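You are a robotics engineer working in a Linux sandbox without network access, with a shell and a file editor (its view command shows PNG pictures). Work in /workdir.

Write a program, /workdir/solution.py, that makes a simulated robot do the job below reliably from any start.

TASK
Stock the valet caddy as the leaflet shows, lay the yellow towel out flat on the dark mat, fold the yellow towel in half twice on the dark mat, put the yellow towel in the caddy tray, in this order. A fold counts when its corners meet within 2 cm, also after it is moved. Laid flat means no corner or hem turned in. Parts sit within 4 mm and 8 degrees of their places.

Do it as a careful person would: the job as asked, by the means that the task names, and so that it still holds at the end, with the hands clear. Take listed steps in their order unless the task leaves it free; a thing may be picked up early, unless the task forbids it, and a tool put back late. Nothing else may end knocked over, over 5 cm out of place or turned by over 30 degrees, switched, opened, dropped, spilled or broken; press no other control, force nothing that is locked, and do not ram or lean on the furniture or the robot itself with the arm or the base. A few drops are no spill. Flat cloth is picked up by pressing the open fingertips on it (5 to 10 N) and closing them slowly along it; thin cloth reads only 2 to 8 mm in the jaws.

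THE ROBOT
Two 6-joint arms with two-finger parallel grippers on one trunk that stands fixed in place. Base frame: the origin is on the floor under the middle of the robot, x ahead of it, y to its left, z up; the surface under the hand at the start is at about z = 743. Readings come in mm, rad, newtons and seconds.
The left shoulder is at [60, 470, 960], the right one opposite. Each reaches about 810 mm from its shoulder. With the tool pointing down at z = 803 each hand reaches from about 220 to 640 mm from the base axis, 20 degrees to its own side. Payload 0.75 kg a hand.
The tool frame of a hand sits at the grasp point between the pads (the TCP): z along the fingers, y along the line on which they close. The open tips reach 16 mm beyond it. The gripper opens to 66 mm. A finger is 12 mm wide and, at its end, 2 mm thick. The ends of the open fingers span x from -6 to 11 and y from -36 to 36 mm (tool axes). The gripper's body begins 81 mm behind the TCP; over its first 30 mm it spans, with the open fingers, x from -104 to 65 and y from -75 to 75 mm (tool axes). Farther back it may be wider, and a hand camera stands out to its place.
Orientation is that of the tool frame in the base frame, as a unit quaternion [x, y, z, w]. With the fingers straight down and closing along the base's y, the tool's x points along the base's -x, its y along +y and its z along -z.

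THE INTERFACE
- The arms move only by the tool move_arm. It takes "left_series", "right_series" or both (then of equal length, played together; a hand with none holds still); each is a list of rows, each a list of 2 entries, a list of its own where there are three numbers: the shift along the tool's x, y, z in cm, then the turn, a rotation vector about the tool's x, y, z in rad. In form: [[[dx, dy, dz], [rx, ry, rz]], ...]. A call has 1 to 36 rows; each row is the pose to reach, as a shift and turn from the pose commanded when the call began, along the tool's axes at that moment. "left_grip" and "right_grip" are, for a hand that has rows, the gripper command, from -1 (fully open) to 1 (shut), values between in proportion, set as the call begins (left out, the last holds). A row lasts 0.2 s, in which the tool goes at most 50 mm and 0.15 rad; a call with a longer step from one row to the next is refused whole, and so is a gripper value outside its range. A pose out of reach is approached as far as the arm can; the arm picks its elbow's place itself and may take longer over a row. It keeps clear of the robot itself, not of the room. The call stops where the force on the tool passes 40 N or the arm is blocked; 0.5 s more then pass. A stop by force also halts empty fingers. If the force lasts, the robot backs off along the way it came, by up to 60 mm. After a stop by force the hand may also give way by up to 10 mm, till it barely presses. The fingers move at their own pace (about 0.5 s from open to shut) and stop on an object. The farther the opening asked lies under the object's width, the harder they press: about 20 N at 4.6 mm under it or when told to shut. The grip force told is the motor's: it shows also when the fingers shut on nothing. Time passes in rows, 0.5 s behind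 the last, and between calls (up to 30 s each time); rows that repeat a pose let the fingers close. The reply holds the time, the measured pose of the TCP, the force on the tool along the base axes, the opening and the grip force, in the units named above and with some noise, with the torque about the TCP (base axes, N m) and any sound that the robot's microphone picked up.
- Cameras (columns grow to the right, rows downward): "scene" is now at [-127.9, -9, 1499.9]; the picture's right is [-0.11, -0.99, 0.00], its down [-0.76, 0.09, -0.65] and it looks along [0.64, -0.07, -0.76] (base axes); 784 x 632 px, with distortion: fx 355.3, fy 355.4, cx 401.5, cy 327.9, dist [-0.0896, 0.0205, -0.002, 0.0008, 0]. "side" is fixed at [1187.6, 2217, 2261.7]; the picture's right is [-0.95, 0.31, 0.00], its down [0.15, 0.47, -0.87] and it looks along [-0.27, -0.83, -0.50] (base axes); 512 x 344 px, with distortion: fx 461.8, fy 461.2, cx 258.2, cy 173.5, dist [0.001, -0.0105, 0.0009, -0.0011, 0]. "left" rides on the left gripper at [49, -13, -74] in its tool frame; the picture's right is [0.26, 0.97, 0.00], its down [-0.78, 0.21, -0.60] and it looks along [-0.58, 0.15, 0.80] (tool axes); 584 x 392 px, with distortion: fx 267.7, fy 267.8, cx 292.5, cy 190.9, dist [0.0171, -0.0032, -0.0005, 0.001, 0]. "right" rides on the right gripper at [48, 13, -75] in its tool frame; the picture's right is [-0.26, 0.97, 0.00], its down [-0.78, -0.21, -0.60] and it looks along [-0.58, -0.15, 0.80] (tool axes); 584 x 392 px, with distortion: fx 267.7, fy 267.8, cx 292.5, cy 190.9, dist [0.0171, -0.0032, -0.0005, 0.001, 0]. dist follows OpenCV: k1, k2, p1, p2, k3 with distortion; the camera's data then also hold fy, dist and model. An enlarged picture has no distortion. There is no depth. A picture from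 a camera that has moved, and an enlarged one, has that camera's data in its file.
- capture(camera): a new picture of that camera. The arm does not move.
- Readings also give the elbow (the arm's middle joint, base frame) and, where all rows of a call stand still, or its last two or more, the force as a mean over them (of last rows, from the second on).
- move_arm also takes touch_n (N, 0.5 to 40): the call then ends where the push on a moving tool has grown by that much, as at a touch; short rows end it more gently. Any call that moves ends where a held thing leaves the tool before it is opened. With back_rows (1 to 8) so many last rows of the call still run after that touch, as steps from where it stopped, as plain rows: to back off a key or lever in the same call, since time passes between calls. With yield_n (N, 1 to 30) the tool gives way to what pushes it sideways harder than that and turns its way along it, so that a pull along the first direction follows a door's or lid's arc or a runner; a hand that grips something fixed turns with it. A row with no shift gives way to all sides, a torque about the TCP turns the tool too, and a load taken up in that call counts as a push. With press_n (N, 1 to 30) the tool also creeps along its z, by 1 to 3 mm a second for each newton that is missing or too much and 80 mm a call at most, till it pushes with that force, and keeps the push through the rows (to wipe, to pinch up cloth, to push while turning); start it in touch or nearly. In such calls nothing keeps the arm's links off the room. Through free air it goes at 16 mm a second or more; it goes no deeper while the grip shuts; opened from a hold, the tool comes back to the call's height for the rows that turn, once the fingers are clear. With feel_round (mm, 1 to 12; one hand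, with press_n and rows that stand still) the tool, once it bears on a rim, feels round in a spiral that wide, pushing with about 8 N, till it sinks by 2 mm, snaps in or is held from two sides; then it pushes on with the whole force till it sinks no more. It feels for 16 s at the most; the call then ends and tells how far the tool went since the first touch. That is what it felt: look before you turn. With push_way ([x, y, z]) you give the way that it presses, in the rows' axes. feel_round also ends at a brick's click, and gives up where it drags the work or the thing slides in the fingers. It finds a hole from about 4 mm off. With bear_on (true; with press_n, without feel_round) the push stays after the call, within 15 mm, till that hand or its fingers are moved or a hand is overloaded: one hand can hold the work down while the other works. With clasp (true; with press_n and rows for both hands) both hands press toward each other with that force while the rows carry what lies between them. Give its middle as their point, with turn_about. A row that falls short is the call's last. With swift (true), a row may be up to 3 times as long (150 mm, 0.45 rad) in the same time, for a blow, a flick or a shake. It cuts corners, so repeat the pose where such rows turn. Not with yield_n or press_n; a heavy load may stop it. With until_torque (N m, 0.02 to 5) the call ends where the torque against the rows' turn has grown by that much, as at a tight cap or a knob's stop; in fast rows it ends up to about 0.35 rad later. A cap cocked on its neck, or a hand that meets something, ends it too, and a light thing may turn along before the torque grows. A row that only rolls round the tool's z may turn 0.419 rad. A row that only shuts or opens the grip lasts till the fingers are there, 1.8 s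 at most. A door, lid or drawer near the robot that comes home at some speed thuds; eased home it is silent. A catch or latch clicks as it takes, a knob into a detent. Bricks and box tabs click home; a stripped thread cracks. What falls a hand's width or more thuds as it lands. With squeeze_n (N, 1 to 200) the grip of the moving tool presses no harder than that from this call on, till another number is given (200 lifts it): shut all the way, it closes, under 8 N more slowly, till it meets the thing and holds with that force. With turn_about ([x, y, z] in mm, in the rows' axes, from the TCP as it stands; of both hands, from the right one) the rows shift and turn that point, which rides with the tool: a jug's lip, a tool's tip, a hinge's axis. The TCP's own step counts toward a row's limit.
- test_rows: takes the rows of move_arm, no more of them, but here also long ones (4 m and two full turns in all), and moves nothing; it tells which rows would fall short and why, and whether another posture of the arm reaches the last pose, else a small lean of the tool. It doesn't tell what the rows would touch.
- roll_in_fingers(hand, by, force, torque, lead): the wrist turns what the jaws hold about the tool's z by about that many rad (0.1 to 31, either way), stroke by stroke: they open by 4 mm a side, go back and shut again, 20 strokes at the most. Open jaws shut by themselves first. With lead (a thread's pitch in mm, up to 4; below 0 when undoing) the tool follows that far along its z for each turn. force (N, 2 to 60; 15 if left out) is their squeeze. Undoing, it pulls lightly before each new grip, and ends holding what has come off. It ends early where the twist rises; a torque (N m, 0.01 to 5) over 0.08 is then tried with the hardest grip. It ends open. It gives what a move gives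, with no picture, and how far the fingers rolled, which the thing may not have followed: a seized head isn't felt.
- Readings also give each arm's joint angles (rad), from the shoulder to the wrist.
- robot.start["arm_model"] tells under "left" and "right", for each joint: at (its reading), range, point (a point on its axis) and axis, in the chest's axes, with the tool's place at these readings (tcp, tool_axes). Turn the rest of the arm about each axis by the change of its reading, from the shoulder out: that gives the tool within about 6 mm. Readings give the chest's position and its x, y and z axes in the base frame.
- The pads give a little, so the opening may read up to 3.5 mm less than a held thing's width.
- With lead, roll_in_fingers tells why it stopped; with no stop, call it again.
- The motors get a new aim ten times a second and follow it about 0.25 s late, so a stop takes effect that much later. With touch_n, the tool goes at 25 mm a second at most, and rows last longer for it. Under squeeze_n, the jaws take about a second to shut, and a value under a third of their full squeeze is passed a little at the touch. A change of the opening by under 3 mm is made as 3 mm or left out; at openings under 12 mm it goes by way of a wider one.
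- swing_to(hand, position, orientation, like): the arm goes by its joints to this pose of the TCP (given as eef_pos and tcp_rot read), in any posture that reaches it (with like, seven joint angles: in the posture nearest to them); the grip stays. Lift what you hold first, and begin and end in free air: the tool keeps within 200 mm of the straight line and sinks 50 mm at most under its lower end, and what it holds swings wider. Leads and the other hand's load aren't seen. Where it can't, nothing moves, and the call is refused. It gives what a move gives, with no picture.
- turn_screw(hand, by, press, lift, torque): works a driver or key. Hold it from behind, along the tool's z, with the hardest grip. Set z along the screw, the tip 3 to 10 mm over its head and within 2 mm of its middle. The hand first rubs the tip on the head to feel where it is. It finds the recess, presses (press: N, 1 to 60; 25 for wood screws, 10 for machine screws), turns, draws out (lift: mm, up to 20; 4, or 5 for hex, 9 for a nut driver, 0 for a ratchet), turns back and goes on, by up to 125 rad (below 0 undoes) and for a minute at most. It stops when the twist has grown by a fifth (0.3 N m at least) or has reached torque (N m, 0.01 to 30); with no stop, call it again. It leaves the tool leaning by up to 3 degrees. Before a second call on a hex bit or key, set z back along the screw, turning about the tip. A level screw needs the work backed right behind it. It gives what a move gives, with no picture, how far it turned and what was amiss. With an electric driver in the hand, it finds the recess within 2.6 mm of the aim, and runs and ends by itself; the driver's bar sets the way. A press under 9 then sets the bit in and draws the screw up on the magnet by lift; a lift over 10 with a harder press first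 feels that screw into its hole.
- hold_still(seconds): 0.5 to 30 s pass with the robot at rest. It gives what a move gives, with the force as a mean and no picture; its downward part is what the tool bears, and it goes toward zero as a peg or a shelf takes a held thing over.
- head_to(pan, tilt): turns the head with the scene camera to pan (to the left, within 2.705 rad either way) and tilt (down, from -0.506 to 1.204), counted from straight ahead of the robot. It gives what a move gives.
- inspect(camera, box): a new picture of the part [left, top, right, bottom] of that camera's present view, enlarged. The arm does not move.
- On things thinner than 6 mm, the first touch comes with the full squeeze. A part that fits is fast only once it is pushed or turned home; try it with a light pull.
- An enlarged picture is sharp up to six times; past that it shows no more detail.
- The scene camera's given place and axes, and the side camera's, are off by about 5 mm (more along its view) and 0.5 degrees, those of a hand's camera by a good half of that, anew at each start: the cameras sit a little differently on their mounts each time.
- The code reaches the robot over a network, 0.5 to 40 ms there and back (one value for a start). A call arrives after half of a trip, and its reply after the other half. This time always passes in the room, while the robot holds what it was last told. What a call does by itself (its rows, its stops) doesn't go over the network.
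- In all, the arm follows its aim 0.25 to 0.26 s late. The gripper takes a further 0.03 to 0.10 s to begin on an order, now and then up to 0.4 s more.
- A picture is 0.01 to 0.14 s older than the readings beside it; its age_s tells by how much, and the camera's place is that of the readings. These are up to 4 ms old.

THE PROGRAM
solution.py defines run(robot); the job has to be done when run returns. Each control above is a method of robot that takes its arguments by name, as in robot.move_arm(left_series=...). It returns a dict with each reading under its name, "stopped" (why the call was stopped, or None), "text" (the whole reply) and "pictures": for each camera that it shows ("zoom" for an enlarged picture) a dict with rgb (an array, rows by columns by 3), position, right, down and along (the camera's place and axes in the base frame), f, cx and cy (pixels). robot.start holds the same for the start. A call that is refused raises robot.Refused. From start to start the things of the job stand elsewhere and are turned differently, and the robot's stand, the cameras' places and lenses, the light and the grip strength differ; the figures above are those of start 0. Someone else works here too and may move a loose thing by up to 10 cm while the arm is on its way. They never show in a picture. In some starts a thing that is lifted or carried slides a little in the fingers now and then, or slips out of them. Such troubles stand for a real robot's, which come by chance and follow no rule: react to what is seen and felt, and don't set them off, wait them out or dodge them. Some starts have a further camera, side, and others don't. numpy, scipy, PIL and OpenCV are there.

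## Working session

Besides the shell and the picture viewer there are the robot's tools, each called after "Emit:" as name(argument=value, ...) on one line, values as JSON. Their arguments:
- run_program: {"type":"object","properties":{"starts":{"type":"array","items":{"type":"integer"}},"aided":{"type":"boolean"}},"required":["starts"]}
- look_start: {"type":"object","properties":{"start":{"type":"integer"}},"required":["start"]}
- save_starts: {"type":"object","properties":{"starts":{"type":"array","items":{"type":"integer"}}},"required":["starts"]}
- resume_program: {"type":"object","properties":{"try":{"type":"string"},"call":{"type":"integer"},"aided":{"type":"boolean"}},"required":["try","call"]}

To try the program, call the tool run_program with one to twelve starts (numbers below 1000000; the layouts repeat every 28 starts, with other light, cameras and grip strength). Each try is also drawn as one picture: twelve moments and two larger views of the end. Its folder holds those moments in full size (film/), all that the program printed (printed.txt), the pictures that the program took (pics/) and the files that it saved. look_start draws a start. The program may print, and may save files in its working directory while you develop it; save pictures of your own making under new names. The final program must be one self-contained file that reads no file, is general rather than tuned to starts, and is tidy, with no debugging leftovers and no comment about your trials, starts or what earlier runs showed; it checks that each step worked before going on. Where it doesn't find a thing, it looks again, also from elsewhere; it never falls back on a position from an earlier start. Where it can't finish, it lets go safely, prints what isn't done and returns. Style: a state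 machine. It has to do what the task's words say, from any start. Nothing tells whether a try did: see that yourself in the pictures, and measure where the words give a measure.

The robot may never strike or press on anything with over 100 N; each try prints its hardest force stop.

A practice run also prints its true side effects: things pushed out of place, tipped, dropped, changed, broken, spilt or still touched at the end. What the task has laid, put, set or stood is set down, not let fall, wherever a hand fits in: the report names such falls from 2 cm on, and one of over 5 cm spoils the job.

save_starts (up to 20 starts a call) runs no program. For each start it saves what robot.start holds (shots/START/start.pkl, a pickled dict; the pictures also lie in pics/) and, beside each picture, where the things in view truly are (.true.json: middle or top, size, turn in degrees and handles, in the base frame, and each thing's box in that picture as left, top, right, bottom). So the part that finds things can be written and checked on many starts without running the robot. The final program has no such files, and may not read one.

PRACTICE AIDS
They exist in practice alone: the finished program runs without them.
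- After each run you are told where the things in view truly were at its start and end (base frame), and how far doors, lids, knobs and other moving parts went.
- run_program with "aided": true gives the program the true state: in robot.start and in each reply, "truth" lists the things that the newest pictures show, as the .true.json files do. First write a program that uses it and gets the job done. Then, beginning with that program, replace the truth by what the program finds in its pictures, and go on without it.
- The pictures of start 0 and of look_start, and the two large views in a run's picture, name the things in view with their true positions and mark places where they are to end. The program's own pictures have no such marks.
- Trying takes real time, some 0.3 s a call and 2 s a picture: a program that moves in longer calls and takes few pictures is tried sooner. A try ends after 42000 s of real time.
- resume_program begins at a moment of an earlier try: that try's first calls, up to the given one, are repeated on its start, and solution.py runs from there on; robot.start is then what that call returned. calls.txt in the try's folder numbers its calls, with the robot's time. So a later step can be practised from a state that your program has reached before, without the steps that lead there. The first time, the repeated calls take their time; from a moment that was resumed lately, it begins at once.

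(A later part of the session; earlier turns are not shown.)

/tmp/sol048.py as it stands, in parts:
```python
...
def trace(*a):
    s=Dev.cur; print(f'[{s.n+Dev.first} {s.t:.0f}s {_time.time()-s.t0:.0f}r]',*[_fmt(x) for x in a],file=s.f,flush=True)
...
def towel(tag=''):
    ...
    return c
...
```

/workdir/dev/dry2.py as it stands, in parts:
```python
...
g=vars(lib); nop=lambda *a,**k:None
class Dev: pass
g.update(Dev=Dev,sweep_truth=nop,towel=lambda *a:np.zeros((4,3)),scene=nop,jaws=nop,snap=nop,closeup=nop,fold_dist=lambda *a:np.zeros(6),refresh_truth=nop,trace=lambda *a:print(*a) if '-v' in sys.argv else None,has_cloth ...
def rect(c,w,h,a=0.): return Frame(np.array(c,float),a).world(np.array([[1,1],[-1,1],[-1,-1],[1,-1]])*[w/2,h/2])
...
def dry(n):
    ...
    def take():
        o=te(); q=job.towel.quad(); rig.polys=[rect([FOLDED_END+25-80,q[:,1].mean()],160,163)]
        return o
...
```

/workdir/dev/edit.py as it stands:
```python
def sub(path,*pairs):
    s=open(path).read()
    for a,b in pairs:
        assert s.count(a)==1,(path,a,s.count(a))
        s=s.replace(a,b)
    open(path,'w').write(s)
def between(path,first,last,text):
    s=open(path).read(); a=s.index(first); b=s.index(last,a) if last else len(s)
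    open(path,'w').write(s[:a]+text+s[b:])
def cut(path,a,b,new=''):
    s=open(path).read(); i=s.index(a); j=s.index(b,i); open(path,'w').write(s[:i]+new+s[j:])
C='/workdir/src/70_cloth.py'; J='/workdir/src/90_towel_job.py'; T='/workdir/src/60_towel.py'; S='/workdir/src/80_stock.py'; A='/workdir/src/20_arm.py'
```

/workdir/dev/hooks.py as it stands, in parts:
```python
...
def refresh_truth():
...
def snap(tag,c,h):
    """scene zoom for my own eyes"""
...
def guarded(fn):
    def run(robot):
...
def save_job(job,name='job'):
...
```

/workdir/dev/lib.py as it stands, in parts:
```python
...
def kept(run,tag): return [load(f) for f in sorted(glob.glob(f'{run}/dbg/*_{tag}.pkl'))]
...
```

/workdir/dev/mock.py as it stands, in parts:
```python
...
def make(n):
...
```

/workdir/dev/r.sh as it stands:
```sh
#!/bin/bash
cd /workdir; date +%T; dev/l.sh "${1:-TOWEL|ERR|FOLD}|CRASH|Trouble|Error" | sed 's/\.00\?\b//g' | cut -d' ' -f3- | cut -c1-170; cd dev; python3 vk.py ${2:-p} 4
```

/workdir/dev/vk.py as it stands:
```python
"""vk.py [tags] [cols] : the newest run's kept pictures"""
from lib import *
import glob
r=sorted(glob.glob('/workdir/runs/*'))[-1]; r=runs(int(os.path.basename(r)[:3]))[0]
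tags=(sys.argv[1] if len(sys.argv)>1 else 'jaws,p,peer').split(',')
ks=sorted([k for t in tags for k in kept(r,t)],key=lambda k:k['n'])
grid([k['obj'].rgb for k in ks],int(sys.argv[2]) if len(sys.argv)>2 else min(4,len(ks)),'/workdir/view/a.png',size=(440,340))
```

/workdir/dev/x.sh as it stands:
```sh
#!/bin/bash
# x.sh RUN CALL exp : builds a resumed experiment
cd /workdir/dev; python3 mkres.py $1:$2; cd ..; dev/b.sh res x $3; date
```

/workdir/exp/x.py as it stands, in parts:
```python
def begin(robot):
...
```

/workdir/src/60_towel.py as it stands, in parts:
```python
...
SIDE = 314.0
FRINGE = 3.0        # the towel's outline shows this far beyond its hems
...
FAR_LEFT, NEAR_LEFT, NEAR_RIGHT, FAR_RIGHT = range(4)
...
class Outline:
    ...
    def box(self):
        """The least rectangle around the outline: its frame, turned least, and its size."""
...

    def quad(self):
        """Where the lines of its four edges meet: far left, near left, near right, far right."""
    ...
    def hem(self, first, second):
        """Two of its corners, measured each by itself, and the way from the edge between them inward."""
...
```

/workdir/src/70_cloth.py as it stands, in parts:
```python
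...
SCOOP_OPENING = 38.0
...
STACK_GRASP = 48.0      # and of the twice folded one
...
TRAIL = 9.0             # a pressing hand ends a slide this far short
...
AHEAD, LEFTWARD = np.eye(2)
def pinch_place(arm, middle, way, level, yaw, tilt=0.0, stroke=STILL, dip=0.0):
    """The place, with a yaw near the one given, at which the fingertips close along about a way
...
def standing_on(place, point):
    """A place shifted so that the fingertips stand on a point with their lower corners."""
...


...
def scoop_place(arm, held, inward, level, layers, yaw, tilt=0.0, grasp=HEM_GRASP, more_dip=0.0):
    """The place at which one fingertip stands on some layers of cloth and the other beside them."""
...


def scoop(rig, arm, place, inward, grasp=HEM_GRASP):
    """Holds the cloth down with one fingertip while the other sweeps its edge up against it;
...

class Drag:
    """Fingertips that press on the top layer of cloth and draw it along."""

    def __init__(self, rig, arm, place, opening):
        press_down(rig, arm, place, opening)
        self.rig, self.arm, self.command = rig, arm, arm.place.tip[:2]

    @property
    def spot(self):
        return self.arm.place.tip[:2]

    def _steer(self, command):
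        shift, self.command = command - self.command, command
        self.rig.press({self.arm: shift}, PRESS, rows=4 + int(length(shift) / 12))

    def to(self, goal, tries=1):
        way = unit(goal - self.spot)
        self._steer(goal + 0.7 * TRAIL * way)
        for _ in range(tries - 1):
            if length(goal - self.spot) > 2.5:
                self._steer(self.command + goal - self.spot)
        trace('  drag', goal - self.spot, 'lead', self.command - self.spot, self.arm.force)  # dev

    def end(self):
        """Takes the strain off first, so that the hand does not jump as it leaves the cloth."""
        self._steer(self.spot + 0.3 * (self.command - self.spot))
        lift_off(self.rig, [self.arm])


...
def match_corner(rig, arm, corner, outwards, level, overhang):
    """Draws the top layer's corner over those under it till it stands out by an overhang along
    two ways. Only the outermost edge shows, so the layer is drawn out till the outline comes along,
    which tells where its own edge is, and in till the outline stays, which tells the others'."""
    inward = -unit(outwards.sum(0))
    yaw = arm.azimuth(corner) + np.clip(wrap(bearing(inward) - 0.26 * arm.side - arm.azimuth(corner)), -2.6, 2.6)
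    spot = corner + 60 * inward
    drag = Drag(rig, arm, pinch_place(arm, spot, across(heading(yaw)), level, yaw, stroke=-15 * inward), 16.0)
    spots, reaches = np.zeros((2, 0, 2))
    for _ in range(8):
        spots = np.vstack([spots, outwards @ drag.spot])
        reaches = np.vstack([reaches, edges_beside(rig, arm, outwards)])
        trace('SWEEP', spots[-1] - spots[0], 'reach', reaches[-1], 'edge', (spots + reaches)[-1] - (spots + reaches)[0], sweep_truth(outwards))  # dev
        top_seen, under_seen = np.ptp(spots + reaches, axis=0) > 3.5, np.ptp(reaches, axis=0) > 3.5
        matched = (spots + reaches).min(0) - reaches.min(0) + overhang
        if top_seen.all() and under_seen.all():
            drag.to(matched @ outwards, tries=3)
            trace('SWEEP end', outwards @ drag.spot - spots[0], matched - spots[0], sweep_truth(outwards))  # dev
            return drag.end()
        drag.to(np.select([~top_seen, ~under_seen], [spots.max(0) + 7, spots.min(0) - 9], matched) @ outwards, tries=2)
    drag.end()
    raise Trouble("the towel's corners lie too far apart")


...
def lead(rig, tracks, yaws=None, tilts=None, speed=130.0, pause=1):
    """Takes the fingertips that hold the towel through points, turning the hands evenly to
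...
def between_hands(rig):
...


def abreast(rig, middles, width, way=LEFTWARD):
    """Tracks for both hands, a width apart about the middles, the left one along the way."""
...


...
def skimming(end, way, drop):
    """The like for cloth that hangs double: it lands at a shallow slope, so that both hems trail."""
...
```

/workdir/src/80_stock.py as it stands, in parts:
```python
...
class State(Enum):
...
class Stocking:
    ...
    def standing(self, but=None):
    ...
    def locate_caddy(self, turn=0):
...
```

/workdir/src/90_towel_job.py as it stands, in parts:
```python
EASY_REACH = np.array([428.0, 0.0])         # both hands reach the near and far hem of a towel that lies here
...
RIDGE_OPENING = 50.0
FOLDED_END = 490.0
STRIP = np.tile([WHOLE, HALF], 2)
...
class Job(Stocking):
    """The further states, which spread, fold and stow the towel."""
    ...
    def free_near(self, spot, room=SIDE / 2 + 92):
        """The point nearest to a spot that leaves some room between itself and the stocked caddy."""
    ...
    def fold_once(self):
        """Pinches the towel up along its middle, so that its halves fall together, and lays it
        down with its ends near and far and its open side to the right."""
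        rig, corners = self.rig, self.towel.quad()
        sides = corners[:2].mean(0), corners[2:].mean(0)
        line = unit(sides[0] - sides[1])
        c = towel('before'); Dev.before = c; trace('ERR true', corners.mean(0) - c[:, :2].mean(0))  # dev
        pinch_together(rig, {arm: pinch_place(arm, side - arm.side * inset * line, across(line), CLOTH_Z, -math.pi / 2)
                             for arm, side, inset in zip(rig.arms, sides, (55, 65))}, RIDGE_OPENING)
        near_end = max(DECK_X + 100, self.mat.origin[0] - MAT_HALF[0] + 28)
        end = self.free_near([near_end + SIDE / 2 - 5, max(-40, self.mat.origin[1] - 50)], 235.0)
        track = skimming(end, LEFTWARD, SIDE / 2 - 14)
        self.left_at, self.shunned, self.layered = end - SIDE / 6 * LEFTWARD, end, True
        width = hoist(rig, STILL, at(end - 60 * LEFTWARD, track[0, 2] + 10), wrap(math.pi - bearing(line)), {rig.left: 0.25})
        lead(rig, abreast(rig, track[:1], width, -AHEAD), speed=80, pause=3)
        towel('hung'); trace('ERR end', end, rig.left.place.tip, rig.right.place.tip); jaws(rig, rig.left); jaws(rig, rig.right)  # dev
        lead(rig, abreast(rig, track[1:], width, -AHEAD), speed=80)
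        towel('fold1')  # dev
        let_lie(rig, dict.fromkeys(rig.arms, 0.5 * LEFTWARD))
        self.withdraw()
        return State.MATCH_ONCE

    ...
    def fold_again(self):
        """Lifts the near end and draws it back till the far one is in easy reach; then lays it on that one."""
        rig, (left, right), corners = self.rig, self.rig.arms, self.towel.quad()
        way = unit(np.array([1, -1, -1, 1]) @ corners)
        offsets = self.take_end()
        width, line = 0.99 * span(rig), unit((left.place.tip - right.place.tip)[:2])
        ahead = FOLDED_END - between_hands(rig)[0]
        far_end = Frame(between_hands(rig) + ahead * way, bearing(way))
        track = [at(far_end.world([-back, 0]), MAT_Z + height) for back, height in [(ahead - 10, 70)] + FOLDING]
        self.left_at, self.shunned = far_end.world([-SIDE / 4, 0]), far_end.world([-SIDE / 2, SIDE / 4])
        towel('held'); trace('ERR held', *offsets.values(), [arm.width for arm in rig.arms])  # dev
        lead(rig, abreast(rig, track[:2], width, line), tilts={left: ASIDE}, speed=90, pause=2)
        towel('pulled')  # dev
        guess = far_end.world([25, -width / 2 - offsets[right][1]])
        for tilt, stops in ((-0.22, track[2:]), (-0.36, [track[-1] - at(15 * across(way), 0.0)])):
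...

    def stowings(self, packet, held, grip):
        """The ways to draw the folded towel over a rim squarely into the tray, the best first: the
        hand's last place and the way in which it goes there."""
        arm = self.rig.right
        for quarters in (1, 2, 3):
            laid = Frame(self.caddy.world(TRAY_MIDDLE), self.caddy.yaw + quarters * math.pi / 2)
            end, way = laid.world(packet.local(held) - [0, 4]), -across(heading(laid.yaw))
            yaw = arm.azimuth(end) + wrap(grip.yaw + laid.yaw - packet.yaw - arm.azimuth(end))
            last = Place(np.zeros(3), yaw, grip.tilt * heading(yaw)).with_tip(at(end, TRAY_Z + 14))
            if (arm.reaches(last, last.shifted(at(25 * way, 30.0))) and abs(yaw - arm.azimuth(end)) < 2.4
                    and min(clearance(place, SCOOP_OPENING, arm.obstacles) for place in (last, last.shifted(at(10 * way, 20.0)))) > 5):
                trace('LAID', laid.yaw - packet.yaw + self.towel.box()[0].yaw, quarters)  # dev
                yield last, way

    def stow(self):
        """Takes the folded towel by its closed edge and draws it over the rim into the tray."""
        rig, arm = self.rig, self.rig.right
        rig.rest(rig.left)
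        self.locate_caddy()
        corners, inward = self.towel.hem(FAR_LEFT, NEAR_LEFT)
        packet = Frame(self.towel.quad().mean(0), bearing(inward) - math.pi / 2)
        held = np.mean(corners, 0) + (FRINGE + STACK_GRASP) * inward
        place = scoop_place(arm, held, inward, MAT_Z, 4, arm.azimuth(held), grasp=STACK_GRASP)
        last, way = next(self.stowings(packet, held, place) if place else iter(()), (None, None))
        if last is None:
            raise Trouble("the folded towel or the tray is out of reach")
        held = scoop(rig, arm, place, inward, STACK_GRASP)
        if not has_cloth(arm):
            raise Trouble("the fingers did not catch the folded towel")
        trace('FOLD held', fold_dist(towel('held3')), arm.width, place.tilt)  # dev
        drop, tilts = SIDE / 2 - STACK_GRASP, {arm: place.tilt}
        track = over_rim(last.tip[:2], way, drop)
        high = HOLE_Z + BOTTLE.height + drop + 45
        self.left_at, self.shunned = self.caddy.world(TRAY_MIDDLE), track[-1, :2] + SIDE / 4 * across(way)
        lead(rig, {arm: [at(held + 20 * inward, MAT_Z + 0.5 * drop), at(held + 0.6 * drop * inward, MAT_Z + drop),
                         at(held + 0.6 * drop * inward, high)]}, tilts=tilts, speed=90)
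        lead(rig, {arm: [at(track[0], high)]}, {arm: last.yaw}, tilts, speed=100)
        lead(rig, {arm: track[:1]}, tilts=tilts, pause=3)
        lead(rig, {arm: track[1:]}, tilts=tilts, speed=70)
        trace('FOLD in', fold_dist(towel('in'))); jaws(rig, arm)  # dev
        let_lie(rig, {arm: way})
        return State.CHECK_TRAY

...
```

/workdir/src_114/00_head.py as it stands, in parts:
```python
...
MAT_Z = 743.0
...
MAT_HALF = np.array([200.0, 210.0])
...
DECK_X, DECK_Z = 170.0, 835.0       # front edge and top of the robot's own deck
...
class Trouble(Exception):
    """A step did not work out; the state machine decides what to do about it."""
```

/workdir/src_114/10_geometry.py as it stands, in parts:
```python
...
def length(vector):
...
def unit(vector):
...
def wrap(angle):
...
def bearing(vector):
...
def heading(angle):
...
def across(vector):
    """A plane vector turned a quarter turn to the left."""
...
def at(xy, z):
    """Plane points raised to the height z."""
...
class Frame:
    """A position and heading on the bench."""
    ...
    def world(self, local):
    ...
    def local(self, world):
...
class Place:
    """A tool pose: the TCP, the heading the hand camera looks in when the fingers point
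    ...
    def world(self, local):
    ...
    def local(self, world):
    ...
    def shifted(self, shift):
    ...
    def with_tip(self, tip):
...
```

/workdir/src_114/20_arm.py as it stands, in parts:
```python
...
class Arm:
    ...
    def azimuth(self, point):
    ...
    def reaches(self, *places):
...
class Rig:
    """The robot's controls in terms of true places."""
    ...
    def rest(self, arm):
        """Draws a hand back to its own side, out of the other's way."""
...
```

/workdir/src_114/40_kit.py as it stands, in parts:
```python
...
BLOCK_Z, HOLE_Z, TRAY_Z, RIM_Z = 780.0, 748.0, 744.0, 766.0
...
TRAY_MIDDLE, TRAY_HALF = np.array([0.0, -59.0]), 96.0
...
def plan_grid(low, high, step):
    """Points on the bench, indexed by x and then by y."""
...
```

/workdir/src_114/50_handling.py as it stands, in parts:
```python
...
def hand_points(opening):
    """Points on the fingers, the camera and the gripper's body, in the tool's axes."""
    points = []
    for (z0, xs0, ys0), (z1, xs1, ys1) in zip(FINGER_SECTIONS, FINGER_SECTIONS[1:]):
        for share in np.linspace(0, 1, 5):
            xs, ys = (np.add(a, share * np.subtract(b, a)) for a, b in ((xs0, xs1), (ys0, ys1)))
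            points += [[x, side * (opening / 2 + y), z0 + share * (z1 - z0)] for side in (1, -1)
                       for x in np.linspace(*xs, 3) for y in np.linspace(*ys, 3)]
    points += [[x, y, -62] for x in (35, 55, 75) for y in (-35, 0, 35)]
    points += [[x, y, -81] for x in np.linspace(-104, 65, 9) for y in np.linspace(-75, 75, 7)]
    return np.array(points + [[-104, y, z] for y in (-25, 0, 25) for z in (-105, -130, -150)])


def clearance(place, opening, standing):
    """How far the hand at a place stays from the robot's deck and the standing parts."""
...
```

```bash
cd /workdir; cat > /tmp/e1.py <<'EOF'
import sys; sys.path.insert(0,'dev')
from edit import *
sub(J,("235.0)","252.0)"))
cut(J,"    def stowings(","        held = scoop(rig, arm, place, inward, STACK_GRASP)",'''    def stowings(self, held, inward):
        """The ways to take the folded towel at a point and draw it over a rim squarely into the tray,
        the best first: the hand's first and last place and the way in which it goes to the last."""
        arm, packet = self.rig.right, Frame(self.towel.quad().mean(0), bearing(inward) - math.pi / 2)
        for quarters, roll in itertools.product((1, 2, 3), (0.0, math.pi)):
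            grip = scoop_place(arm, held, inward, MAT_Z, 4, roll, grasp=STACK_GRASP)
            if grip is None:
                continue
            laid = Frame(self.caddy.world(TRAY_MIDDLE), self.caddy.yaw + quarters * math.pi / 2)
            end, way = laid.world(packet.local(held) - [0, 4]), -across(heading(laid.yaw))
            yaw = arm.azimuth(end) + wrap(grip.yaw + laid.yaw - packet.yaw - arm.azimuth(end))
            last = Place(np.zeros(3), yaw, grip.tilt * heading(yaw)).with_tip(at(end, TRAY_Z + 14))
            gap = min(clearance(place, SCOOP_OPENING, arm.obstacles) for place in (last, last.shifted(at(10 * way, 20.0))))
            if gap > 5 and abs(yaw - arm.azimuth(end)) < 2.4 and arm.reaches(last, last.shifted(at(25 * way, 30.0))):
                trace('LAID', quarters, roll, laid.yaw - packet.yaw + self.towel.box()[0].yaw, 0)  # dev
                yield grip, last, way

    def stow(self):
        """Takes the folded towel by its closed edge and draws it over the rim into the tray."""
        rig, arm = self.rig, self.rig.right
        rig.rest(rig.left)
        self.locate_caddy()
        corners, inward = self.towel.hem(FAR_LEFT, NEAR_LEFT)
        place, last, way = next(self.stowings(np.mean(corners, 0) + (FRINGE + STACK_GRASP) * inward, inward), [None] * 3)
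        if place is None:
            raise Trouble("the folded towel or the tray is out of reach")
''')
EOF
python3 /tmp/e1.py; cd dev; sed -i "s/trace=lambda \*a:print(\*a) if '-v' in sys.argv else None/trace=lambda *a:print(*a) if '-v' in sys.argv else print('q',a[1],round(a[2]),end=' ') if a[0]=='LAID' else None/" dry2.py; time (OFF=-10,-10 python3 dry2.py -f 0 2 4 6 8 10 12 14 16 18 20 22 24 26 > /tmp/a.txt & OFF=10,-10 python3 dry2.py -f 1 3 5 7 9 11 13 15 17 19 21 23 25 27 >/tmp/b.txt; wait); cat /tmp/a.txt /tmp/b.txt | cut -c1-200
```

```text
q 1 0 0 [485.0, -110.0] ok 9 [451. -69.] {'O': 1.0, 'A': 0.69}
q 1 0 2 [485.0, -110.0] ok 9 [451. -69.] {'O': 1.0, 'A': 0.69}
4 [435.0, -110.0] FOLD_AGAIN Trouble("the towel's far end is not to be seen") [('fold_again', 316)]
6 [435.0, 40.0] MATCH_ONCE Trouble('way out of right reach (array([ 556., -106.,  753.]), np.float64(2.616732912653653), array([ 0.3 , -0.18]))') [('match_once', 263), ('mc', 14), ('match_corner', 198
8 [435.0, -60.0] FOLD_AGAIN Trouble("the towel's far end is not to be seen") [('fold_again', 316)]
10 [435.0, -60.0] FOLD_AGAIN Trouble("the towel's far end is not to be seen") [('fold_again', 316)]
12 [435.0, -60.0] FOLD_AGAIN Trouble("the towel's far end is not to be seen") [('fold_again', 316)]
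14 [435.0, -60.0] FOLD_AGAIN Trouble("the towel's far end is not to be seen") [('fold_again', 316)]
16 [435.0, 40.0] FOLD_AGAIN Trouble('the hands would meet') [('fold_again', 305), ('lead', 233), ('go', 285), ('move', 15)]
18 [435.0, -110.0] FOLD_AGAIN Trouble("the towel's far end is not to be seen") [('fold_again', 316)]
q 2 0 20 [485.0, -110.0] ok 9 [451. -69.] {'O': 1.0, 'A': 0.69}
     ('parts', 'STOW') (7, ('right', [419.0, -454.0, 759.0], -1.68, [-0.03, -0.25]))
22 [385.0, 40.0] MATCH_ONCE Trouble('way out of right reach (array([ 556., -106.,  753.]), np.float64(2.616732912653653), array([ 0.3 , -0.18]))') [('match_once', 263), ('mc', 14), ('match_corner', 19
q 2 0 24 [485.0, -110.0] ok 9 [451. -69.] {'O': 1.0, 'A': 0.69}
     ('parts', 'STOW') (7, ('right', [449.0, -525.0, 759.0], -1.26, [0.08, -0.24]))
26 [435.0, 40.0] MATCH_ONCE Trouble('way out of right reach (array([ 556., -106.,  753.]), np.float64(2.616732912653653), array([ 0.3 , -0.18]))') [('match_once', 263), ('mc', 14), ('match_corner', 19
q 1 0 1 [435.0, -60.0] ok 7 [428. -19.] {'O': 0.9, 'A': 0.69}
q 2 0 3 [385.0, -10.0] ok 7 [419.   0.] {'O': 0.9, 'A': 0.69}
     ('parts', 'STOW') (7, ('right', [365.0, -416.0, 759.0], -1.68, [-0.03, -0.25]))
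q 1 0 5 [485.0, -160.0] ok 9 [ 451. -119.] {'O': 1.0, 'A': 0.69}
q 2 0 7 [485.0, -110.0] ok 9 [451. -69.] {'O': 1.0, 'A': 0.69}
     ('parts', 'STOW') (7, ('right', [468.0, -482.0, 759.0], -1.45, [0.03, -0.25]))
q 2 0 9 [435.0, 40.0] ok 7 [428.     3.11] {'O': 0.65, 'A': 0.55}
     ('parts', 'FOLD_AGAIN') (3, ('right', [483.0, -122.0, 758.0], -1.57, [0.0, -0.0]))
     ('parts', 'MATCH_AGAIN') (10, ('right', [494.0, -136.0, 754.0], 1.11, [-0.01, -0.11]))
     ('parts', 'STOW') (10, ('right', [458.0, -383.0, 768.0], -0.83, [0.34, -0.37]))
q 1 0 11 [435.0, 40.0] ok 7 [428.   0.] {'O': 0.7, 'A': 0.56}
     ('parts', 'STOW') (4, ('right', [466.0, -481.0, 777.0], -1.54, [0.02, -0.55]))
q 1 0 13 [435.0, -60.0] ok 7 [428. -19.] {'O': 0.9, 'A': 0.69}
q 1 0 15 [435.0, -60.0] ok 7 [428. -19.] {'O': 0.9, 'A': 0.69}
q 2 0 17 [435.0, -60.0] ok 7 [428. -19.] {'O': 0.9, 'A': 0.69}
     ('parts', 'STOW') (7, ('right', [431.0, -476.0, 759.0], -1.75, [-0.04, -0.25]))
q 1 0 19 [435.0, -10.0] ok 7 [428.   0.] {'O': 0.9, 'A': 0.69}
q 2 0 21 [435.0, -60.0] ok 7 [428. -19.] {'O': 0.9, 'A': 0.69}
     ('parts', 'STOW') (7, ('right', [394.0, -452.0, 759.0], -1.52, [0.01, -0.25]))
q 3 0 23 [435.0, 40.0] ok 7 [428.     6.13] {'O': 0.6, 'A': 0.55}
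     ('parts', 'FOLD_AGAIN') (3, ('right', [483.0, -119.0, 758.0], -1.57, [0.0, 0.0]))
     ('parts', 'MATCH_AGAIN') (9, ('right', [494.0, -133.0, 778.0], 1.11, [0.04, -0.02]))
     ('parts', 'CHECK_TRAY') (5, ('right', [498.0, -381.0, 755.0], -1.75, [0.02, 0.1]))
25 [435.0, 40.0] FOLD_ONCE Trouble('the hands would meet') [('fold_once', 248), ('lead', 233), ('go', 285), ('move', 15)]
q 1 0 27 [435.0, -110.0] ok 9 [428. -69.] {'O': 0.9, 'A': 0.69}
real	1m51.504s
user	3m7.065s
sys	0m9.852s
```

```bash
cd /workdir; grep -n "def plan_grid" -A5 src/*.py; cat > /tmp/e1.py <<'EOF'
import sys; sys.path.insert(0,'dev')
from edit import *
sub('/workdir/src/50_handling.py',("[[x, y, -81] for x in","[[x, y, -90 if x < -45 else -81] for x in"))
sub(J,("max(DECK_X + 100, self.mat.origin[0] - MAT_HALF[0] + 28)","max(DECK_X + 110, self.mat.origin[0] - MAT_HALF[0] + 28)"),
("""wrap(math.pi - bearing(line)), {rig.left: 0.25})
        lead(rig, abreast(rig, track[:1], width, -AHEAD), speed=80, pause=3)""","""wrap(math.pi - bearing(line)), tilts)
        lead(rig, abreast(rig, track[:1], width, -AHEAD), tilts=tilts, speed=80, pause=3)"""),
("track = skimming(end, LEFTWARD, SIDE / 2 - 14)","track, tilts = skimming(end, LEFTWARD, SIDE / 2 - 14), {rig.left: 0.25}"),
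("lead(rig, abreast(rig, track[1:], width, -AHEAD), speed=80)","lead(rig, abreast(rig, track[1:], width, -AHEAD), tilts=tilts, speed=80)"))
sub(C,("""    spot = corner + 60 * inward
    drag = Drag(rig, arm, pinch_place(arm, spot, across(heading(yaw)), level, yaw, stroke=-15 * inward), 16.0)
""","""    drag = Drag(rig, arm, drag_place(arm, at(corner + 60 * inward, level), yaw), 16.0)
"""),
("class Drag:",'''def drag_place(arm, point, yaw):
    """The most upright place, with a yaw near the one given, at which the fingertips press on a
    point and have room to slide; None if there is none."""
    leans = sorted(plan_grid([-0.6, -0.6], [0.65, 0.65], 0.1).reshape(-1, 2), key=length)
    for lean, askew in itertools.product(leans, (0.0, 0.25, -0.25)):
        place = standing_on(Place(point, yaw + askew, lean), point)
        if clearance(place, 16.0, arm.obstacles) > 14 and arm.reaches(place, place.shifted(at(32 * heading(arm.azimuth(point)), 0.0))):
            return place
    return None


class Drag:'''),
("""        way = unit(goal - self.spot)
        self._steer(goal + 0.7 * TRAIL * way)
""","""        if clearance(self.arm.place.shifted(at(goal - self.spot, 0.0)), self.arm.width, self.arm.obstacles) < 1:
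            self.end()
            raise Trouble(f"the {self.arm.name} hand has no room")
        self._steer(goal + 0.7 * TRAIL * unit(goal - self.spot))
"""))
EOF
python3 /tmp/e1.py; cd dev;  time (OFF=-10,-14 python3 dry2.py -f 0 4 6 8 9 16 22 23 25 26 > /tmp/a.txt & OFF=12,12 python3 dry2.py -f 5 7 10 12 14 18 22 25 26 >/tmp/b.txt; wait); cat /tmp/a.txt /tmp/b.txt | cut -c1-200
```

```text
src/40_kit.py:60:def plan_grid(low, high, step):
src/40_kit.py-61-    """Points on the bench, indexed by x and then by y."""
src/40_kit.py-62-    return np.dstack(np.meshgrid(*(np.arange(a, b, step) for a, b in zip(low, high)), indexing="ij"))
src/40_kit.py-63-
src/40_kit.py-64-
src/40_kit.py-65-def ring(radius, count=32):
q 1 0 0 [485.0, -110.0] ok 9 [451. -69.] {'O': 1.03, 'A': 0.69}
q 1 0 4 [435.0, -110.0] ok 9 [428. -69.] {'O': 0.92, 'A': 0.73}
q 2 0 6 [435.0, 40.0] ok 9 [428.   0.] {'O': 0.78, 'A': 0.6}
     ('parts', 'STOW') (1, ('right', [449.0, -406.0, 768.0], -1.2, [0.18, -0.47]))
q 1 0 8 [435.0, -60.0] ok 7 [428. -19.] {'O': 0.92, 'A': 0.73}
q 2 0 9 [435.0, 40.0] ok 7 [428.     3.11] {'O': 0.69, 'A': 0.55}
     ('parts', 'MATCH_ONCE') (2, ('right', [561.0, -117.0, 752.0], 2.87, [0.3, 0.2]))
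     ('parts', 'FOLD_AGAIN') (5, ('right', [472.0, -124.0, 770.0], -1.57, [-0.0, 0.02]))
     ('parts', 'MATCH_AGAIN') (8, ('right', [494.0, -138.0, 754.0], 1.11, [-0.01, -0.11]))
     ('parts', 'STOW') (10, ('right', [458.0, -383.0, 768.0], -0.83, [0.34, -0.37]))
q 1 0 16 [435.0, 40.0] ok 9 [428.   0.] {'O': 0.78, 'A': 0.56}
     ('parts', 'FOLD_AGAIN') (5, ('right', [472.0, -139.0, 770.0], -1.57, [0.0, 0.02]))
     ('parts', 'STOW') (4, ('right', [444.0, -449.0, 768.0], -1.45, [0.07, -0.55]))
q 2 0 22 [385.0, 40.0] ok 9 [419.   0.] {'O': 0.78, 'A': 0.6}
     ('parts', 'STOW') (1, ('right', [387.0, -379.0, 768.0], 1.68, [-0.05, 0.5]))
q 3 0 23 [435.0, 40.0] ok 7 [428.     6.13] {'O': 0.7, 'A': 0.55}
     ('parts', 'MATCH_ONCE') (10, ('right', [561.0, -114.0, 751.0], 2.62, [0.3, 0.2]))
     ('parts', 'FOLD_AGAIN') (5, ('right', [472.0, -121.0, 770.0], -1.57, [-0.0, 0.02]))
     ('parts', 'MATCH_AGAIN') (7, ('right', [493.0, -135.0, 754.0], 1.11, [0.04, -0.02]))
     ('parts', 'CHECK_TRAY') (8, ('right', [504.0, -381.0, 755.0], -1.75, [-0.1, 0.1]))
q 3 0 25 [435.0, 40.0] ok 7 [428.    21.87] {'O': 0.8, 'A': 0.55}
     ('parts', 'MATCH_ONCE') (5, ('right', [561.0, -99.0, 751.0], 2.87, [0.3, 0.3]))
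     ('parts', 'FOLD_AGAIN') (5, ('right', [472.0, -105.0, 770.0], -1.57, [0.0, 0.02]))
     ('parts', 'MATCH_AGAIN') (9, ('right', [493.0, -120.0, 778.0], 1.1, [0.04, -0.02]))
q 1 0 26 [435.0, 40.0] ok 9 [428.   0.] {'O': 0.78, 'A': 0.6}
     ('parts', 'STOW') (6, ('right', [449.0, -291.0, 768.0], 1.31, [0.13, 0.48]))
q 1 0 5 [485.0, -160.0] ok 9 [ 451. -119.] {'O': 1.03, 'A': 0.64}
7 [485.0, -110.0] STOW Trouble('the folded towel or the tray is out of reach') [('stow', 376)]
q 1 0 10 [435.0, -60.0] ok 7 [428. -19.] {'O': 0.92, 'A': 0.64}
q 1 0 12 [435.0, -60.0] ok 7 [428. -19.] {'O': 0.92, 'A': 0.64}
14 [435.0, -60.0] STOW Trouble('the folded towel or the tray is out of reach') [('stow', 376)]
q 1 0 18 [435.0, -110.0] ok 9 [428. -69.] {'O': 0.92, 'A': 0.64}
q 2 0 22 [385.0, 40.0] ok 7 [419.   0.] {'O': 0.78, 'A': 0.56}
     ('parts', 'STOW') (11, ('right', [387.0, -379.0, 768.0], 1.83, [-0.11, 0.44]))
q 3 0 25 [435.0, 40.0] ok 7 [428.    21.87] {'O': 0.8, 'A': 0.55}
     ('parts', 'MATCH_ONCE') (9, ('right', [572.0, -86.0, 751.0], 2.62, [0.4, 0.4]))
     ('parts', 'MATCH_AGAIN') (11, ('right', [484.0, -86.0, 754.0], 2.62, [0.1, 0.2]))
q 1 0 26 [435.0, 40.0] ok 7 [428.   0.] {'O': 0.78, 'A': 0.56}
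     ('parts', 'STOW') (4, ('right', [476.0, -298.0, 771.0], 1.46, [0.05, 0.45]))
real	1m36.460s
user	2m46.450s
sys	0m9.770s
```

```bash
cd /workdir; sed -i 's/^FOLDED_END = 490.0/FOLDED_END = 445.0          # how far ahead the hands lay the near end down/' src/90_towel_job.py; cd dev;  time (OFF=-10,-14 python3 dry2.py -f 6 7 9 14 16 22 25 26 > /tmp/a.txt & OFF=12,20 python3 dry2.py -f 3 7 11 14 20 22 24 26 >/tmp/b.txt; wait); cat /tmp/a.txt /tmp/b.txt | cut -c1-200
```

```text
q 2 0 6 [435.0, 40.0] ok 9 [428.   0.] {'O': 0.78, 'A': 0.55}
     ('parts', 'STOW') (7, ('right', [445.0, -407.0, 759.0], -1.2, [0.09, -0.23]))
q 1 3 7 [485.0, -110.0] ok 9 [451. -69.] {'O': 1.03, 'A': 0.55}
9 [435.0, 40.0] STOW Trouble('the folded towel or the tray is out of reach') [('stow', 376)]
     ('parts', 'MATCH_ONCE') (2, ('right', [561.0, -117.0, 752.0], 2.87, [0.3, 0.2]))
q 1 3 14 [435.0, -60.0] ok 7 [428. -19.] {'O': 0.92, 'A': 0.55}
q 1 0 16 [435.0, 40.0] ok 9 [428.   0.] {'O': 0.78, 'A': 0.55}
     ('parts', 'FOLD_AGAIN') (5, ('right', [427.0, -139.0, 770.0], -1.57, [0.0, 0.02]))
     ('parts', 'MATCH_AGAIN') (9, ('right', [449.0, -153.0, 754.0], 1.11, [0.01, -0.06]))
q 1 0 22 [385.0, 40.0] ok 9 [419.   0.] {'O': 0.78, 'A': 0.55}
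q 1 0 25 [435.0, 40.0] ok 7 [428.    21.87] {'O': 0.8, 'A': 0.55}
     ('parts', 'MATCH_ONCE') (5, ('right', [561.0, -99.0, 751.0], 2.87, [0.3, 0.3]))
     ('parts', 'FOLD_AGAIN') (5, ('right', [427.0, -105.0, 770.0], -1.57, [0.0, 0.02]))
     ('parts', 'MATCH_AGAIN') (5, ('right', [449.0, -119.0, 754.0], 1.11, [0.01, -0.06]))
     ('parts', 'STOW') (5, ('right', [513.0, -426.0, 771.0], -1.63, [-0.03, -0.45]))
q 1 0 26 [435.0, 40.0] ok 9 [428.   0.] {'O': 0.78, 'A': 0.55}
q 1 3 3 [385.0, -10.0] ok 7 [419.   0.] {'O': 0.92, 'A': 0.55}
q 1 3 7 [485.0, -110.0] ok 9 [451. -69.] {'O': 1.03, 'A': 0.55}
q 1 0 11 [435.0, 40.0] ok 7 [428.   0.] {'O': 0.78, 'A': 0.55}
q 1 3 14 [435.0, -60.0] ok 9 [428. -19.] {'O': 0.92, 'A': 0.55}
q 1 3 20 [485.0, -110.0] ok 9 [451. -69.] {'O': 1.03, 'A': 0.55}
q 3 3 22 [385.0, 40.0] CHECK_TRAY Trouble("the towel's edges are not to be seen") [('check_tray', 401), ('mc', 14), ('match_corner', 202), ('edges_beside', 188)]
     ('parts', 'CHECK_TRAY') (7, ('right', [368.0, -358.0, 756.0], -0.67, [-0.1, 0.1]))
q 1 3 24 [485.0, -110.0] ok 9 [451. -69.] {'O': 1.03, 'A': 0.55}
q 1 0 26 [435.0, 40.0] ok 7 [428.   0.] {'O': 0.78, 'A': 0.55}
real	1m8.576s
user	2m6.177s
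sys	0m6.970s
```

```bash
cd /workdir; sed -i 's/abs(yaw - arm.azimuth(end)) < 2.4 and/abs(yaw - arm.azimuth(end)) < 2.75 and/' src/90_towel_job.py; cd dev; cat > dry3.py <<'EOF'
import sys; sys.argv+=['-f']
from dry2 import *
Q=[]; g['trace']=lambda *a:Q.append(a[1:3]) if a[0]=='LAID' else None
for n in range(28):
    job=make(n); R=job.rig.right; R.obstacles=job.standing(); out=[]
    y0=job.free_near([0,max(-40,job.mat.origin[1]-50)],252.)[1]+17-80
    for dx,dy,a in ((0,0,0),(15,20,.12),(-15,-20,-.12),(15,20,-.12),(-10,10,.12)):
        P=rect([392+dx,y0+dy],160,163,a); job.towel=type('o',(),dict(quad=lambda s:P,box=lambda s:[Frame(0,a)]))()
        inward=heading(a-math.pi/2); r=next(job.stowings(P[:2].mean(0)+51*inward,inward),None)
        out.append('----' if r is None else '%d%s t%.2f g%d'%(Q[-1][0],'+-'[Q[-1][1]>1],r[0].tilt,clearance(r[1],38,R.obstacles)))
    print(n,*out,sep=' | ')
EOF
python3 dry3.py
```

```text
0 | 1+ t0.05 g36 | 1+ t0.15 g29 | 1+ t-0.00 g39 | 1+ t0.50 g12 | 1+ t-0.00 g39
1 | 1+ t0.05 g36 | 1+ t0.15 g29 | 1+ t-0.00 g39 | 1+ t0.50 g12 | 1+ t-0.00 g39
2 | 1+ t0.05 g36 | 1+ t0.15 g29 | 1+ t-0.00 g39 | 1+ t0.50 g12 | 1+ t-0.00 g39
3 | 1- t-0.05 g25 | 1- t-0.15 g14 | 1- t0.00 g31 | 2+ t0.50 g7 | 1- t0.00 g31
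4 | 1+ t0.05 g36 | 1+ t0.15 g29 | 1+ t-0.00 g39 | 1+ t0.50 g12 | 1+ t-0.00 g39
5 | 1+ t0.05 g36 | 1+ t0.15 g29 | 1+ t-0.00 g39 | 1+ t0.50 g12 | 1+ t-0.00 g39
6 | 2+ t0.30 g6 | 2+ t0.40 g5 | 1- t-0.10 g20 | 2+ t0.40 g21 | 1- t-0.20 g8
7 | 1- t-0.05 g25 | 1- t-0.15 g14 | 1- t0.00 g31 | 2+ t0.50 g7 | 1- t0.00 g31
8 | 1+ t0.05 g36 | 1+ t0.15 g29 | 1+ t-0.00 g39 | 1+ t0.50 g12 | 1+ t-0.00 g39
9 | 1+ t0.50 g12 | ---- | 1+ t0.30 g20 | 2+ t0.60 g24 | 1+ t0.35 g18
10 | 1+ t0.05 g36 | 1+ t0.15 g29 | 1+ t-0.00 g39 | 1+ t0.50 g12 | 1+ t-0.00 g39
11 | 1+ t0.30 g20 | 1+ t0.40 g15 | 1+ t0.10 g32 | 3+ t0.40 g58 | 1+ t0.20 g26
12 | 1+ t0.05 g36 | 1+ t0.15 g29 | 1+ t-0.00 g39 | 1+ t0.50 g12 | 1+ t-0.00 g39
13 | 1+ t0.05 g36 | 1+ t0.15 g29 | 1+ t-0.00 g39 | 1+ t0.50 g12 | 1+ t-0.00 g39
14 | 1+ t0.05 g36 | 1+ t0.15 g29 | 1+ t-0.00 g39 | 2+ t0.50 g7 | 1+ t-0.00 g39
15 | 1+ t0.05 g36 | 1+ t0.15 g29 | 1+ t-0.00 g39 | 1+ t0.50 g12 | 1+ t-0.00 g39
16 | 1+ t0.30 g20 | 1+ t0.45 g13 | 1+ t0.15 g29 | 3+ t0.45 g65 | 1+ t0.20 g26
17 | 1- t-0.05 g25 | 1- t-0.15 g14 | 1- t0.00 g31 | 2+ t0.50 g7 | 1- t0.00 g31
18 | 1+ t0.05 g36 | 1+ t0.15 g29 | 1+ t-0.00 g39 | 1+ t0.50 g12 | 1+ t-0.00 g39
19 | 1+ t0.05 g36 | 1+ t0.15 g29 | 1+ t-0.00 g39 | 2+ t0.50 g7 | 1+ t-0.00 g39
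20 | 1- t-0.05 g25 | 1- t-0.15 g14 | 1- t0.00 g31 | 2+ t0.50 g7 | 1- t0.00 g31
21 | 1- t-0.05 g25 | 1- t-0.15 g14 | 1- t0.00 g31 | 2+ t0.50 g7 | 1- t0.00 g31
22 | 1+ t0.30 g20 | 2+ t0.40 g5 | 1+ t0.10 g32 | 2+ t0.40 g21 | 1+ t0.20 g26
23 | 1+ t0.60 g7 | 1+ t0.45 g8 | 1+ t0.35 g18 | 3+ t0.65 g74 | 1+ t0.40 g15
24 | 1+ t0.05 g36 | 1+ t0.15 g29 | 1+ t-0.00 g39 | 1+ t0.50 g12 | 1+ t-0.00 g39
25 | 3+ t0.50 g67 | 3+ t0.65 g85 | 1+ t0.35 g14 | 3+ t0.60 g71 | 3+ t0.70 g103
26 | 1+ t0.30 g20 | 1+ t0.40 g15 | 1+ t0.10 g32 | 2- t-0.40 g23 | 1+ t0.20 g26
27 | 1+ t0.05 g36 | 1+ t0.15 g29 | 1+ t-0.00 g39 | 1+ t0.50 g12 | 1+ t-0.00 g39
```

```bash
cd /workdir; grep -h "ERR lower\|ERR held" runs/11[34]_*/log.txt | cut -c1-110; grep -h -A3 "ERR tips" runs/113_*/log.txt | grep "measures" | cut -c1-130
```

```text
[770 1312s 2548r] ERR held [41.5,-33.4] [37.5,20.8] [2.60,1.60]
[774 1317s 2569r] ERR lower [521.6,38.2] [509.1,34.9]
[1279 2257s 4682r] ERR held [36.7,-34.3] [39.2,23.7] [3.30,2.60]
[1283 2262s 4704r] ERR lower [516.6,36.3] [511.8,48.5]
[794 1358s 2813r] ERR held [30.7,-34.3] [34.6,22.2] [2.50,2.80]
[798 1364s 2834r] ERR lower [514.0,41.1] [525.6,31.1]
[530 862s 1500r] ERR held [35.2,-19.9] [31.1,20.5] [2.60,2.10]
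[534 867s 1521r] ERR lower [516.1,41.3] [521.4,33.1]
[502 821s 1426r] ERR held [30.3,-22.7] [30.5,22.7] [2.60,2.90]
[506 827s 1450r] ERR lower [509.1,42.1] [511.8,29.3]
[916 1563s 3308r] ERR held [31.0,-38.9] [31.0,24.1] [2.60,2.30]
[920 1569s 3330r] ERR lower [508.2,36.2] None
[922 1570s 3336r] ERR lower [508.2,36.2] None
[720 1246s 2546r] ERR held [39.8,-34.5] [27.4,16.1] [1.80,1.90]
[724 1252s 2564r] ERR lower [513.3,50.8] [535.9,47.1]
[971 1645s 2944r] ERR held [32.4,-23.0] [32.1,23.7] [8.70,2.80]
[975 1650s 2964r] ERR lower [516.7,62.7] [522.2,53.0]
[642 1063s 1940r] ERR held [31.9,-21.8] [32.6,23.0] [5.50,7.00]
[646 1068s 1961r] ERR lower [524.7,40.2] [510.6,36.2]
[837 1373s 2603r] ERR held [32.0,-23.6] [30.8,23.7] [3.00,3.20]
[841 1379s 2623r] ERR lower [528.4,35.6] [529.3,20.3]
[607 994s 1780r] ERR held [32.1,-24.2] [32.5,22.5] [2.50,3.20]
[611 1000s 1799r] ERR lower [567.6,41.7] [571.1,51.2]
[786 1337s 2618r] measures [433.9,-43.3] 0.01 [5.3,-1.0,4.4,-1.3] rag 13.56 area 0.27
[1293 2281s 4754r] measures [435.9,-30.5] 0.03 [4.99,0.56,-2.97,2.96] rag 7.31 area 0.28
[810 1385s 2881r] measures [443.2,-46.6] 0.00 [0.12,1.52,0.96,-0.53] rag 4.28 area 0.27
[546 888s 1568r] measures [440.9,-43.3] -0.01 [0.12,1.8,-2.32,-3.51] rag 5.28 area 0.27
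[520 849s 1498r] measures [434.5,-51.2] 0.01 [-1.39,0.88,-2.45,-0.48] rag 3.73 area 0.27
[736 1272s 2605r] measures [449.6,-25.8] -0.02 [10.4,4.7,-3.5,-1.4] rag 9.43 area 0.28
```

```bash
cd /workdir; cat > /tmp/e1.py <<'EOF'
import sys; sys.path.insert(0,'dev')
from edit import *
sub(J,("FOLDED_END = 445.0          # how far ahead the hands lay the near end down\n",""),
("ahead = FOLDED_END - between_hands(rig)[0]","ahead = max(EASY_REACH[0], self.mat.origin[0] - 42) - between_hands(rig)[0]"),("252.0)","244.0)"))
EOF
python3 /tmp/e1.py; sed -i 's/FOLDED_END+25-80/max(428,job.mat.origin[0]-42)+25-80/' dev/dry2.py; sed -i 's/392+dx/max(375,job.mat.origin[0]-95)+dx/' dev/dry3.py
cat >> dev/hooks.py <<'EOF'
def sweep_truth(outwards):
    T=refresh_truth()
    if not T: return ''
    d=Dev.before[:,:2]-Dev.before[:,:2].mean(0); L=np.array(T['yellow towel']['own_corners'])[[int((d@w).argmax()) for w in ([1,-1],[-1,-1],[-1,1],[1,1])]]
    tip=Dev.rig.right.place.tip
    return ' '.join('L%d(%d,%d,%d)'%(i+1,*np.round(outwards@(p-tip)[:2]),round(p[2]-MAT_Z)) for i,p in enumerate(L) if length(p-tip)<150)
_rig_init=Rig.__init__
def _rig_new(s,r): _rig_init(s,r); Dev.rig=s
Rig.__init__=_rig_new
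EOF
cat > exp/x7.py <<'EOF'
Job.shot=lambda j: snap('p',at(j.left_at,760.),(190,190,20))
def main(robot):
    job,rig,L,R=begin(robot); st=State.FIND_TOWEL
    while st not in (State.DONE,State.DRAW_OUT,State.SPREAD):
        trace('==',st.name); save_job(job); st=getattr(job,st.name.lower())(); job.shot()
run=guarded(main)
EOF
cat dev/mkres.py | cut -c1-200; cat dev/l.sh; dev/x.sh 113_start292 446 x7
```

```text
"""mkres.py run:call ... -> exp/res.py, the calibration that resumed experiments need"""
from lib import *
import base64
out=[]
for a in sys.argv[1:]:
    run,call=a.split(':'); r='/workdir/runs/'+run; d=pickle.load(open(r+'/job.pkl','rb'))
    off=d.get('first',0)
    rep=[c[3] for c in calls(r) if c[0]+off<=int(call) and 'left_eef_pos' in c[3]][-1]
    st={k:d['start'][k] for k in ('arm_model','chest position')}
    out.append(dict(key=np.r_[rep['left_eef_pos'],rep['right_eef_pos']],start=st,arms=d['arms'],mat=d['mat'],caddy=d['caddy'],call=int(call),name=a))
open('/workdir/exp/res.py','w').write('''
import base64 as _b
_RES=_pickle.loads(_b.b64decode(%r))
def resumed(robot,cls):
    s=robot.start; d=min(_RES,key=lambda d:length(d['key']-np.r_[s['left_eef_pos'],s['right_eef_pos']]))
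    robot.start={**s,**d['start'],'pictures':{n:robot.capture(camera=n)['pictures'][n] for n in ('left','right')}}
    job=cls(robot); Dev.first=d['call']; job.resume_name=d['name']; trace('RESUMED',d['name'])
    for a,c in zip(job.rig.arms,d['arms']): a.offsets,a.mount,a.gains=c['offsets'],c['mount'],c['gains']
    job.mat=Frame(*d['mat']); job.caddy=Frame(*d['caddy']); save_job(job)
    return job
'''%base64.b64encode(pickle.dumps(out)))
#!/bin/bash
# l.sh [pattern] : the newest run's log
d=$(ls -d /workdir/runs/* | tail -1); basename $d; grep -E "${1:-TOWEL|ERR|DRAG|more|CRASH|TROUBLE|!|Error|scooped|FOLD|TRAY|] end}" $d/log.txt | sed -E 's/^\[([0-9]+) [0-9]+s ([0-9]+)r\]/\1 \2r/; s/\.0([],])/\1/g; s/ \{\}$//' | cut -c1-${2:-170}
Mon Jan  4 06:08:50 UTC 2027
```

Emit:
resume_program(try="113_start292", call=446, aided=true)

```text
start 292: the program ran to its end; ended at 774 s after 43 calls; force stops 0; side effects: none; picture: runs/115_start292/film.png
truly, at the start (base frame, mm): valet caddy middle [402.0, -473.0, 760.0], turned -39.0 degrees; glass cleaner bottle middle [254.0, 250.0, 800.0], turned -56.0 degrees; wax bottle middle [371.0, 210.0, 800.0], turned -97.0 degrees; wheel cleaner bottle middle [263.0, 426.0, 800.0], turned 154.0 degrees; touch-up paint stick middle [235.0, 361.0, 782.0], turned 161.0 degrees; lacquer stick middle [261.0, 180.0, 782.0], turned 65.0 degrees; door seal stick middle [488.0, 434.0, 782.0], turned -55.0 degrees; lock oil stick middle [323.0, 308.0, 782.0], turned 12.0 degrees; yellow towel middle [526.0, 283.0, 758.0], its own corners [[506.0, 312.0, 742.0], [609.0, 226.0, 760.0], [596.0, 243.0, 778.0], [374.0, 334.0, 741.0]], 30% lying open; dark mat top [435.0, -60.0, 743.0], turned -90.0 degrees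; caddy tray top [365.0, -519.0, 744.0], turned -39.0 degrees
truly, at the end (base frame, mm): valet caddy middle [402.0, -473.0, 760.0], turned -39.0 degrees; glass cleaner bottle middle [428.0, -331.0, 808.0], turned -106.0 degrees; wax bottle middle [482.0, -374.0, 808.0], turned -178.0 degrees; wheel cleaner bottle middle [535.0, -415.0, 808.0], turned -157.0 degrees; touch-up paint stick middle [385.0, -372.0, 790.0], turned 136.0 degrees; lacquer stick middle [425.0, -403.0, 790.0], turned 57.0 degrees; door seal stick middle [465.0, -435.0, 790.0], turned -128.0 degrees; lock oil stick middle [505.0, -468.0, 790.0], turned -31.0 degrees; yellow towel middle [442.0, -102.0, 747.0], its own corners [[286.0, -175.0, 744.0], [584.0, -155.0, 744.0], [606.0, -162.0, 745.0], [293.0, -180.0, 746.0]], 47% lying open; dark mat top [435.0, -60.0, 743.0], turned -90.0 degrees; caddy tray top [365.0, -519.0, 744.0], turned -39.0 degrees; valet leaflet middle [771.0, -256.0, 873.0], turned -99.0 degrees
CRASH                            ~~~~~~~~~~~~~~~~~~~~~~~~~~~~^^
  File "solution.py", line 2295, in match_once
    raise Trouble("the first fold is not even")
<run_path>.Trouble: the first fold is not even
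```

```bash
cd /workdir; dev/r.sh "==|SWEEP|ERR|FOLD|FINAL|TRAY|measures|LAID" p
```

```text
06:27:06
115_start292
== FIND_TOWEL
measures [429.1,-21.6] -0.03 [3.9,3.1,-11.7,-3.1] rag 7.24 area 1.03
measures [429.1,-21.6] -0.03 [3.9,3.1,-11.7,-3.1] rag 7.24 area 1.03
== FOLD_ONCE
ERR true [0.9,5.6]
ERR landed [-1.92,1.88,0.77] [-0.24,-0.32,0.45]
ERR shut [-1.17,0.72,0.98] [3.2,2.2,0.84] [2,6]
ERR end [432,-40] [333.9,-213.2,911.4] [529.8,-212.8,918.1]
== MATCH_ONCE
FOLD turned [299,320,9,23,292,314]
measures [436.4,-100.1] 0.03 [-41.4,4.4,16.3,-3.8] rag 18.83 area 0.49
CRASH Traceback (most recent call last):
  trace('==',st.name); save_job(job); st=getattr(job,st.name.lower())(); job.shot()
  raise Trouble("the first fold is not even")
first fold is not even
```

```bash
cd /workdir; dev/l.sh "TOWEL|==" 200; cd dev; cat vs.py | cut -c1-220; cat > v1.py <<'EOF'
from lib import *
r=sorted(glob.glob('/workdir/runs/*'))[-1]
ims=[]
for k in kept(r,'scan')[-2:]: ims.append(k['obj'][0].rgb)
J=[cv2.resize(k['obj'].rgb,(292,292)) for k in kept(r,'jaws')]
cv2.imwrite('/workdir/view/a.png',np.hstack(ims)[...,::-1])
EOF
python3 v1.py
```

```text
115_start292
449 1r == FIND_TOWEL
456 9r TOWEL scan [[589,127,747],[577,-190,746],[274,-181,744],[273,135,744]] open 1.00 top 757.00
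458 10r == FOLD_ONCE
459 11r TOWEL before [[589,127,747],[577,-190,746],[274,-181,744],[273,135,744]] open 1.00 top 757.00
477 117r TOWEL hung [[302,-229,760],[568,-191,780],[587,-198,788],[313,-248,771]] open 0.13 top 939.00
479 133r TOWEL fold1 [[286,-175,744],[584,-155,744],[606,-161,744],[293,-180,746]] open 0.43 top 776.00
483 144r == MATCH_ONCE
485 147r TOWEL turned [[286,-175,744],[584,-155,744],[606,-162,745],[293,-180,746]] open 0.47 top 772.00
    trace('==',st.name); save_job(job); st=getattr(job,st.name.lower())(); job.shot()
"""vs.py RUN cols size mm start:call,call ... : top views of the scans nearest after those calls"""
from vout import *
n,cols,sz,mm=map(int,sys.argv[1:5]); ims=[];lab=[]
for a in sys.argv[5:]:
    s,cs=a.split(':'); ks=kept(f'/workdir/runs/{n:03d}_start{s}','scan')
    for c in map(int,cs.split(',')):
        k=next(k for k in ks if k['n']>=c); im,o=draw(k['obj'],k['around'],k['truth'] if 'yellow towel' in k['truth'] else None,mm,marks=False); ims.append(im); lab.append(f"{s} n{k['n']}")
grid(ims,cols,'/workdir/view/a.png',size=(sz,sz),labels=lab)
```

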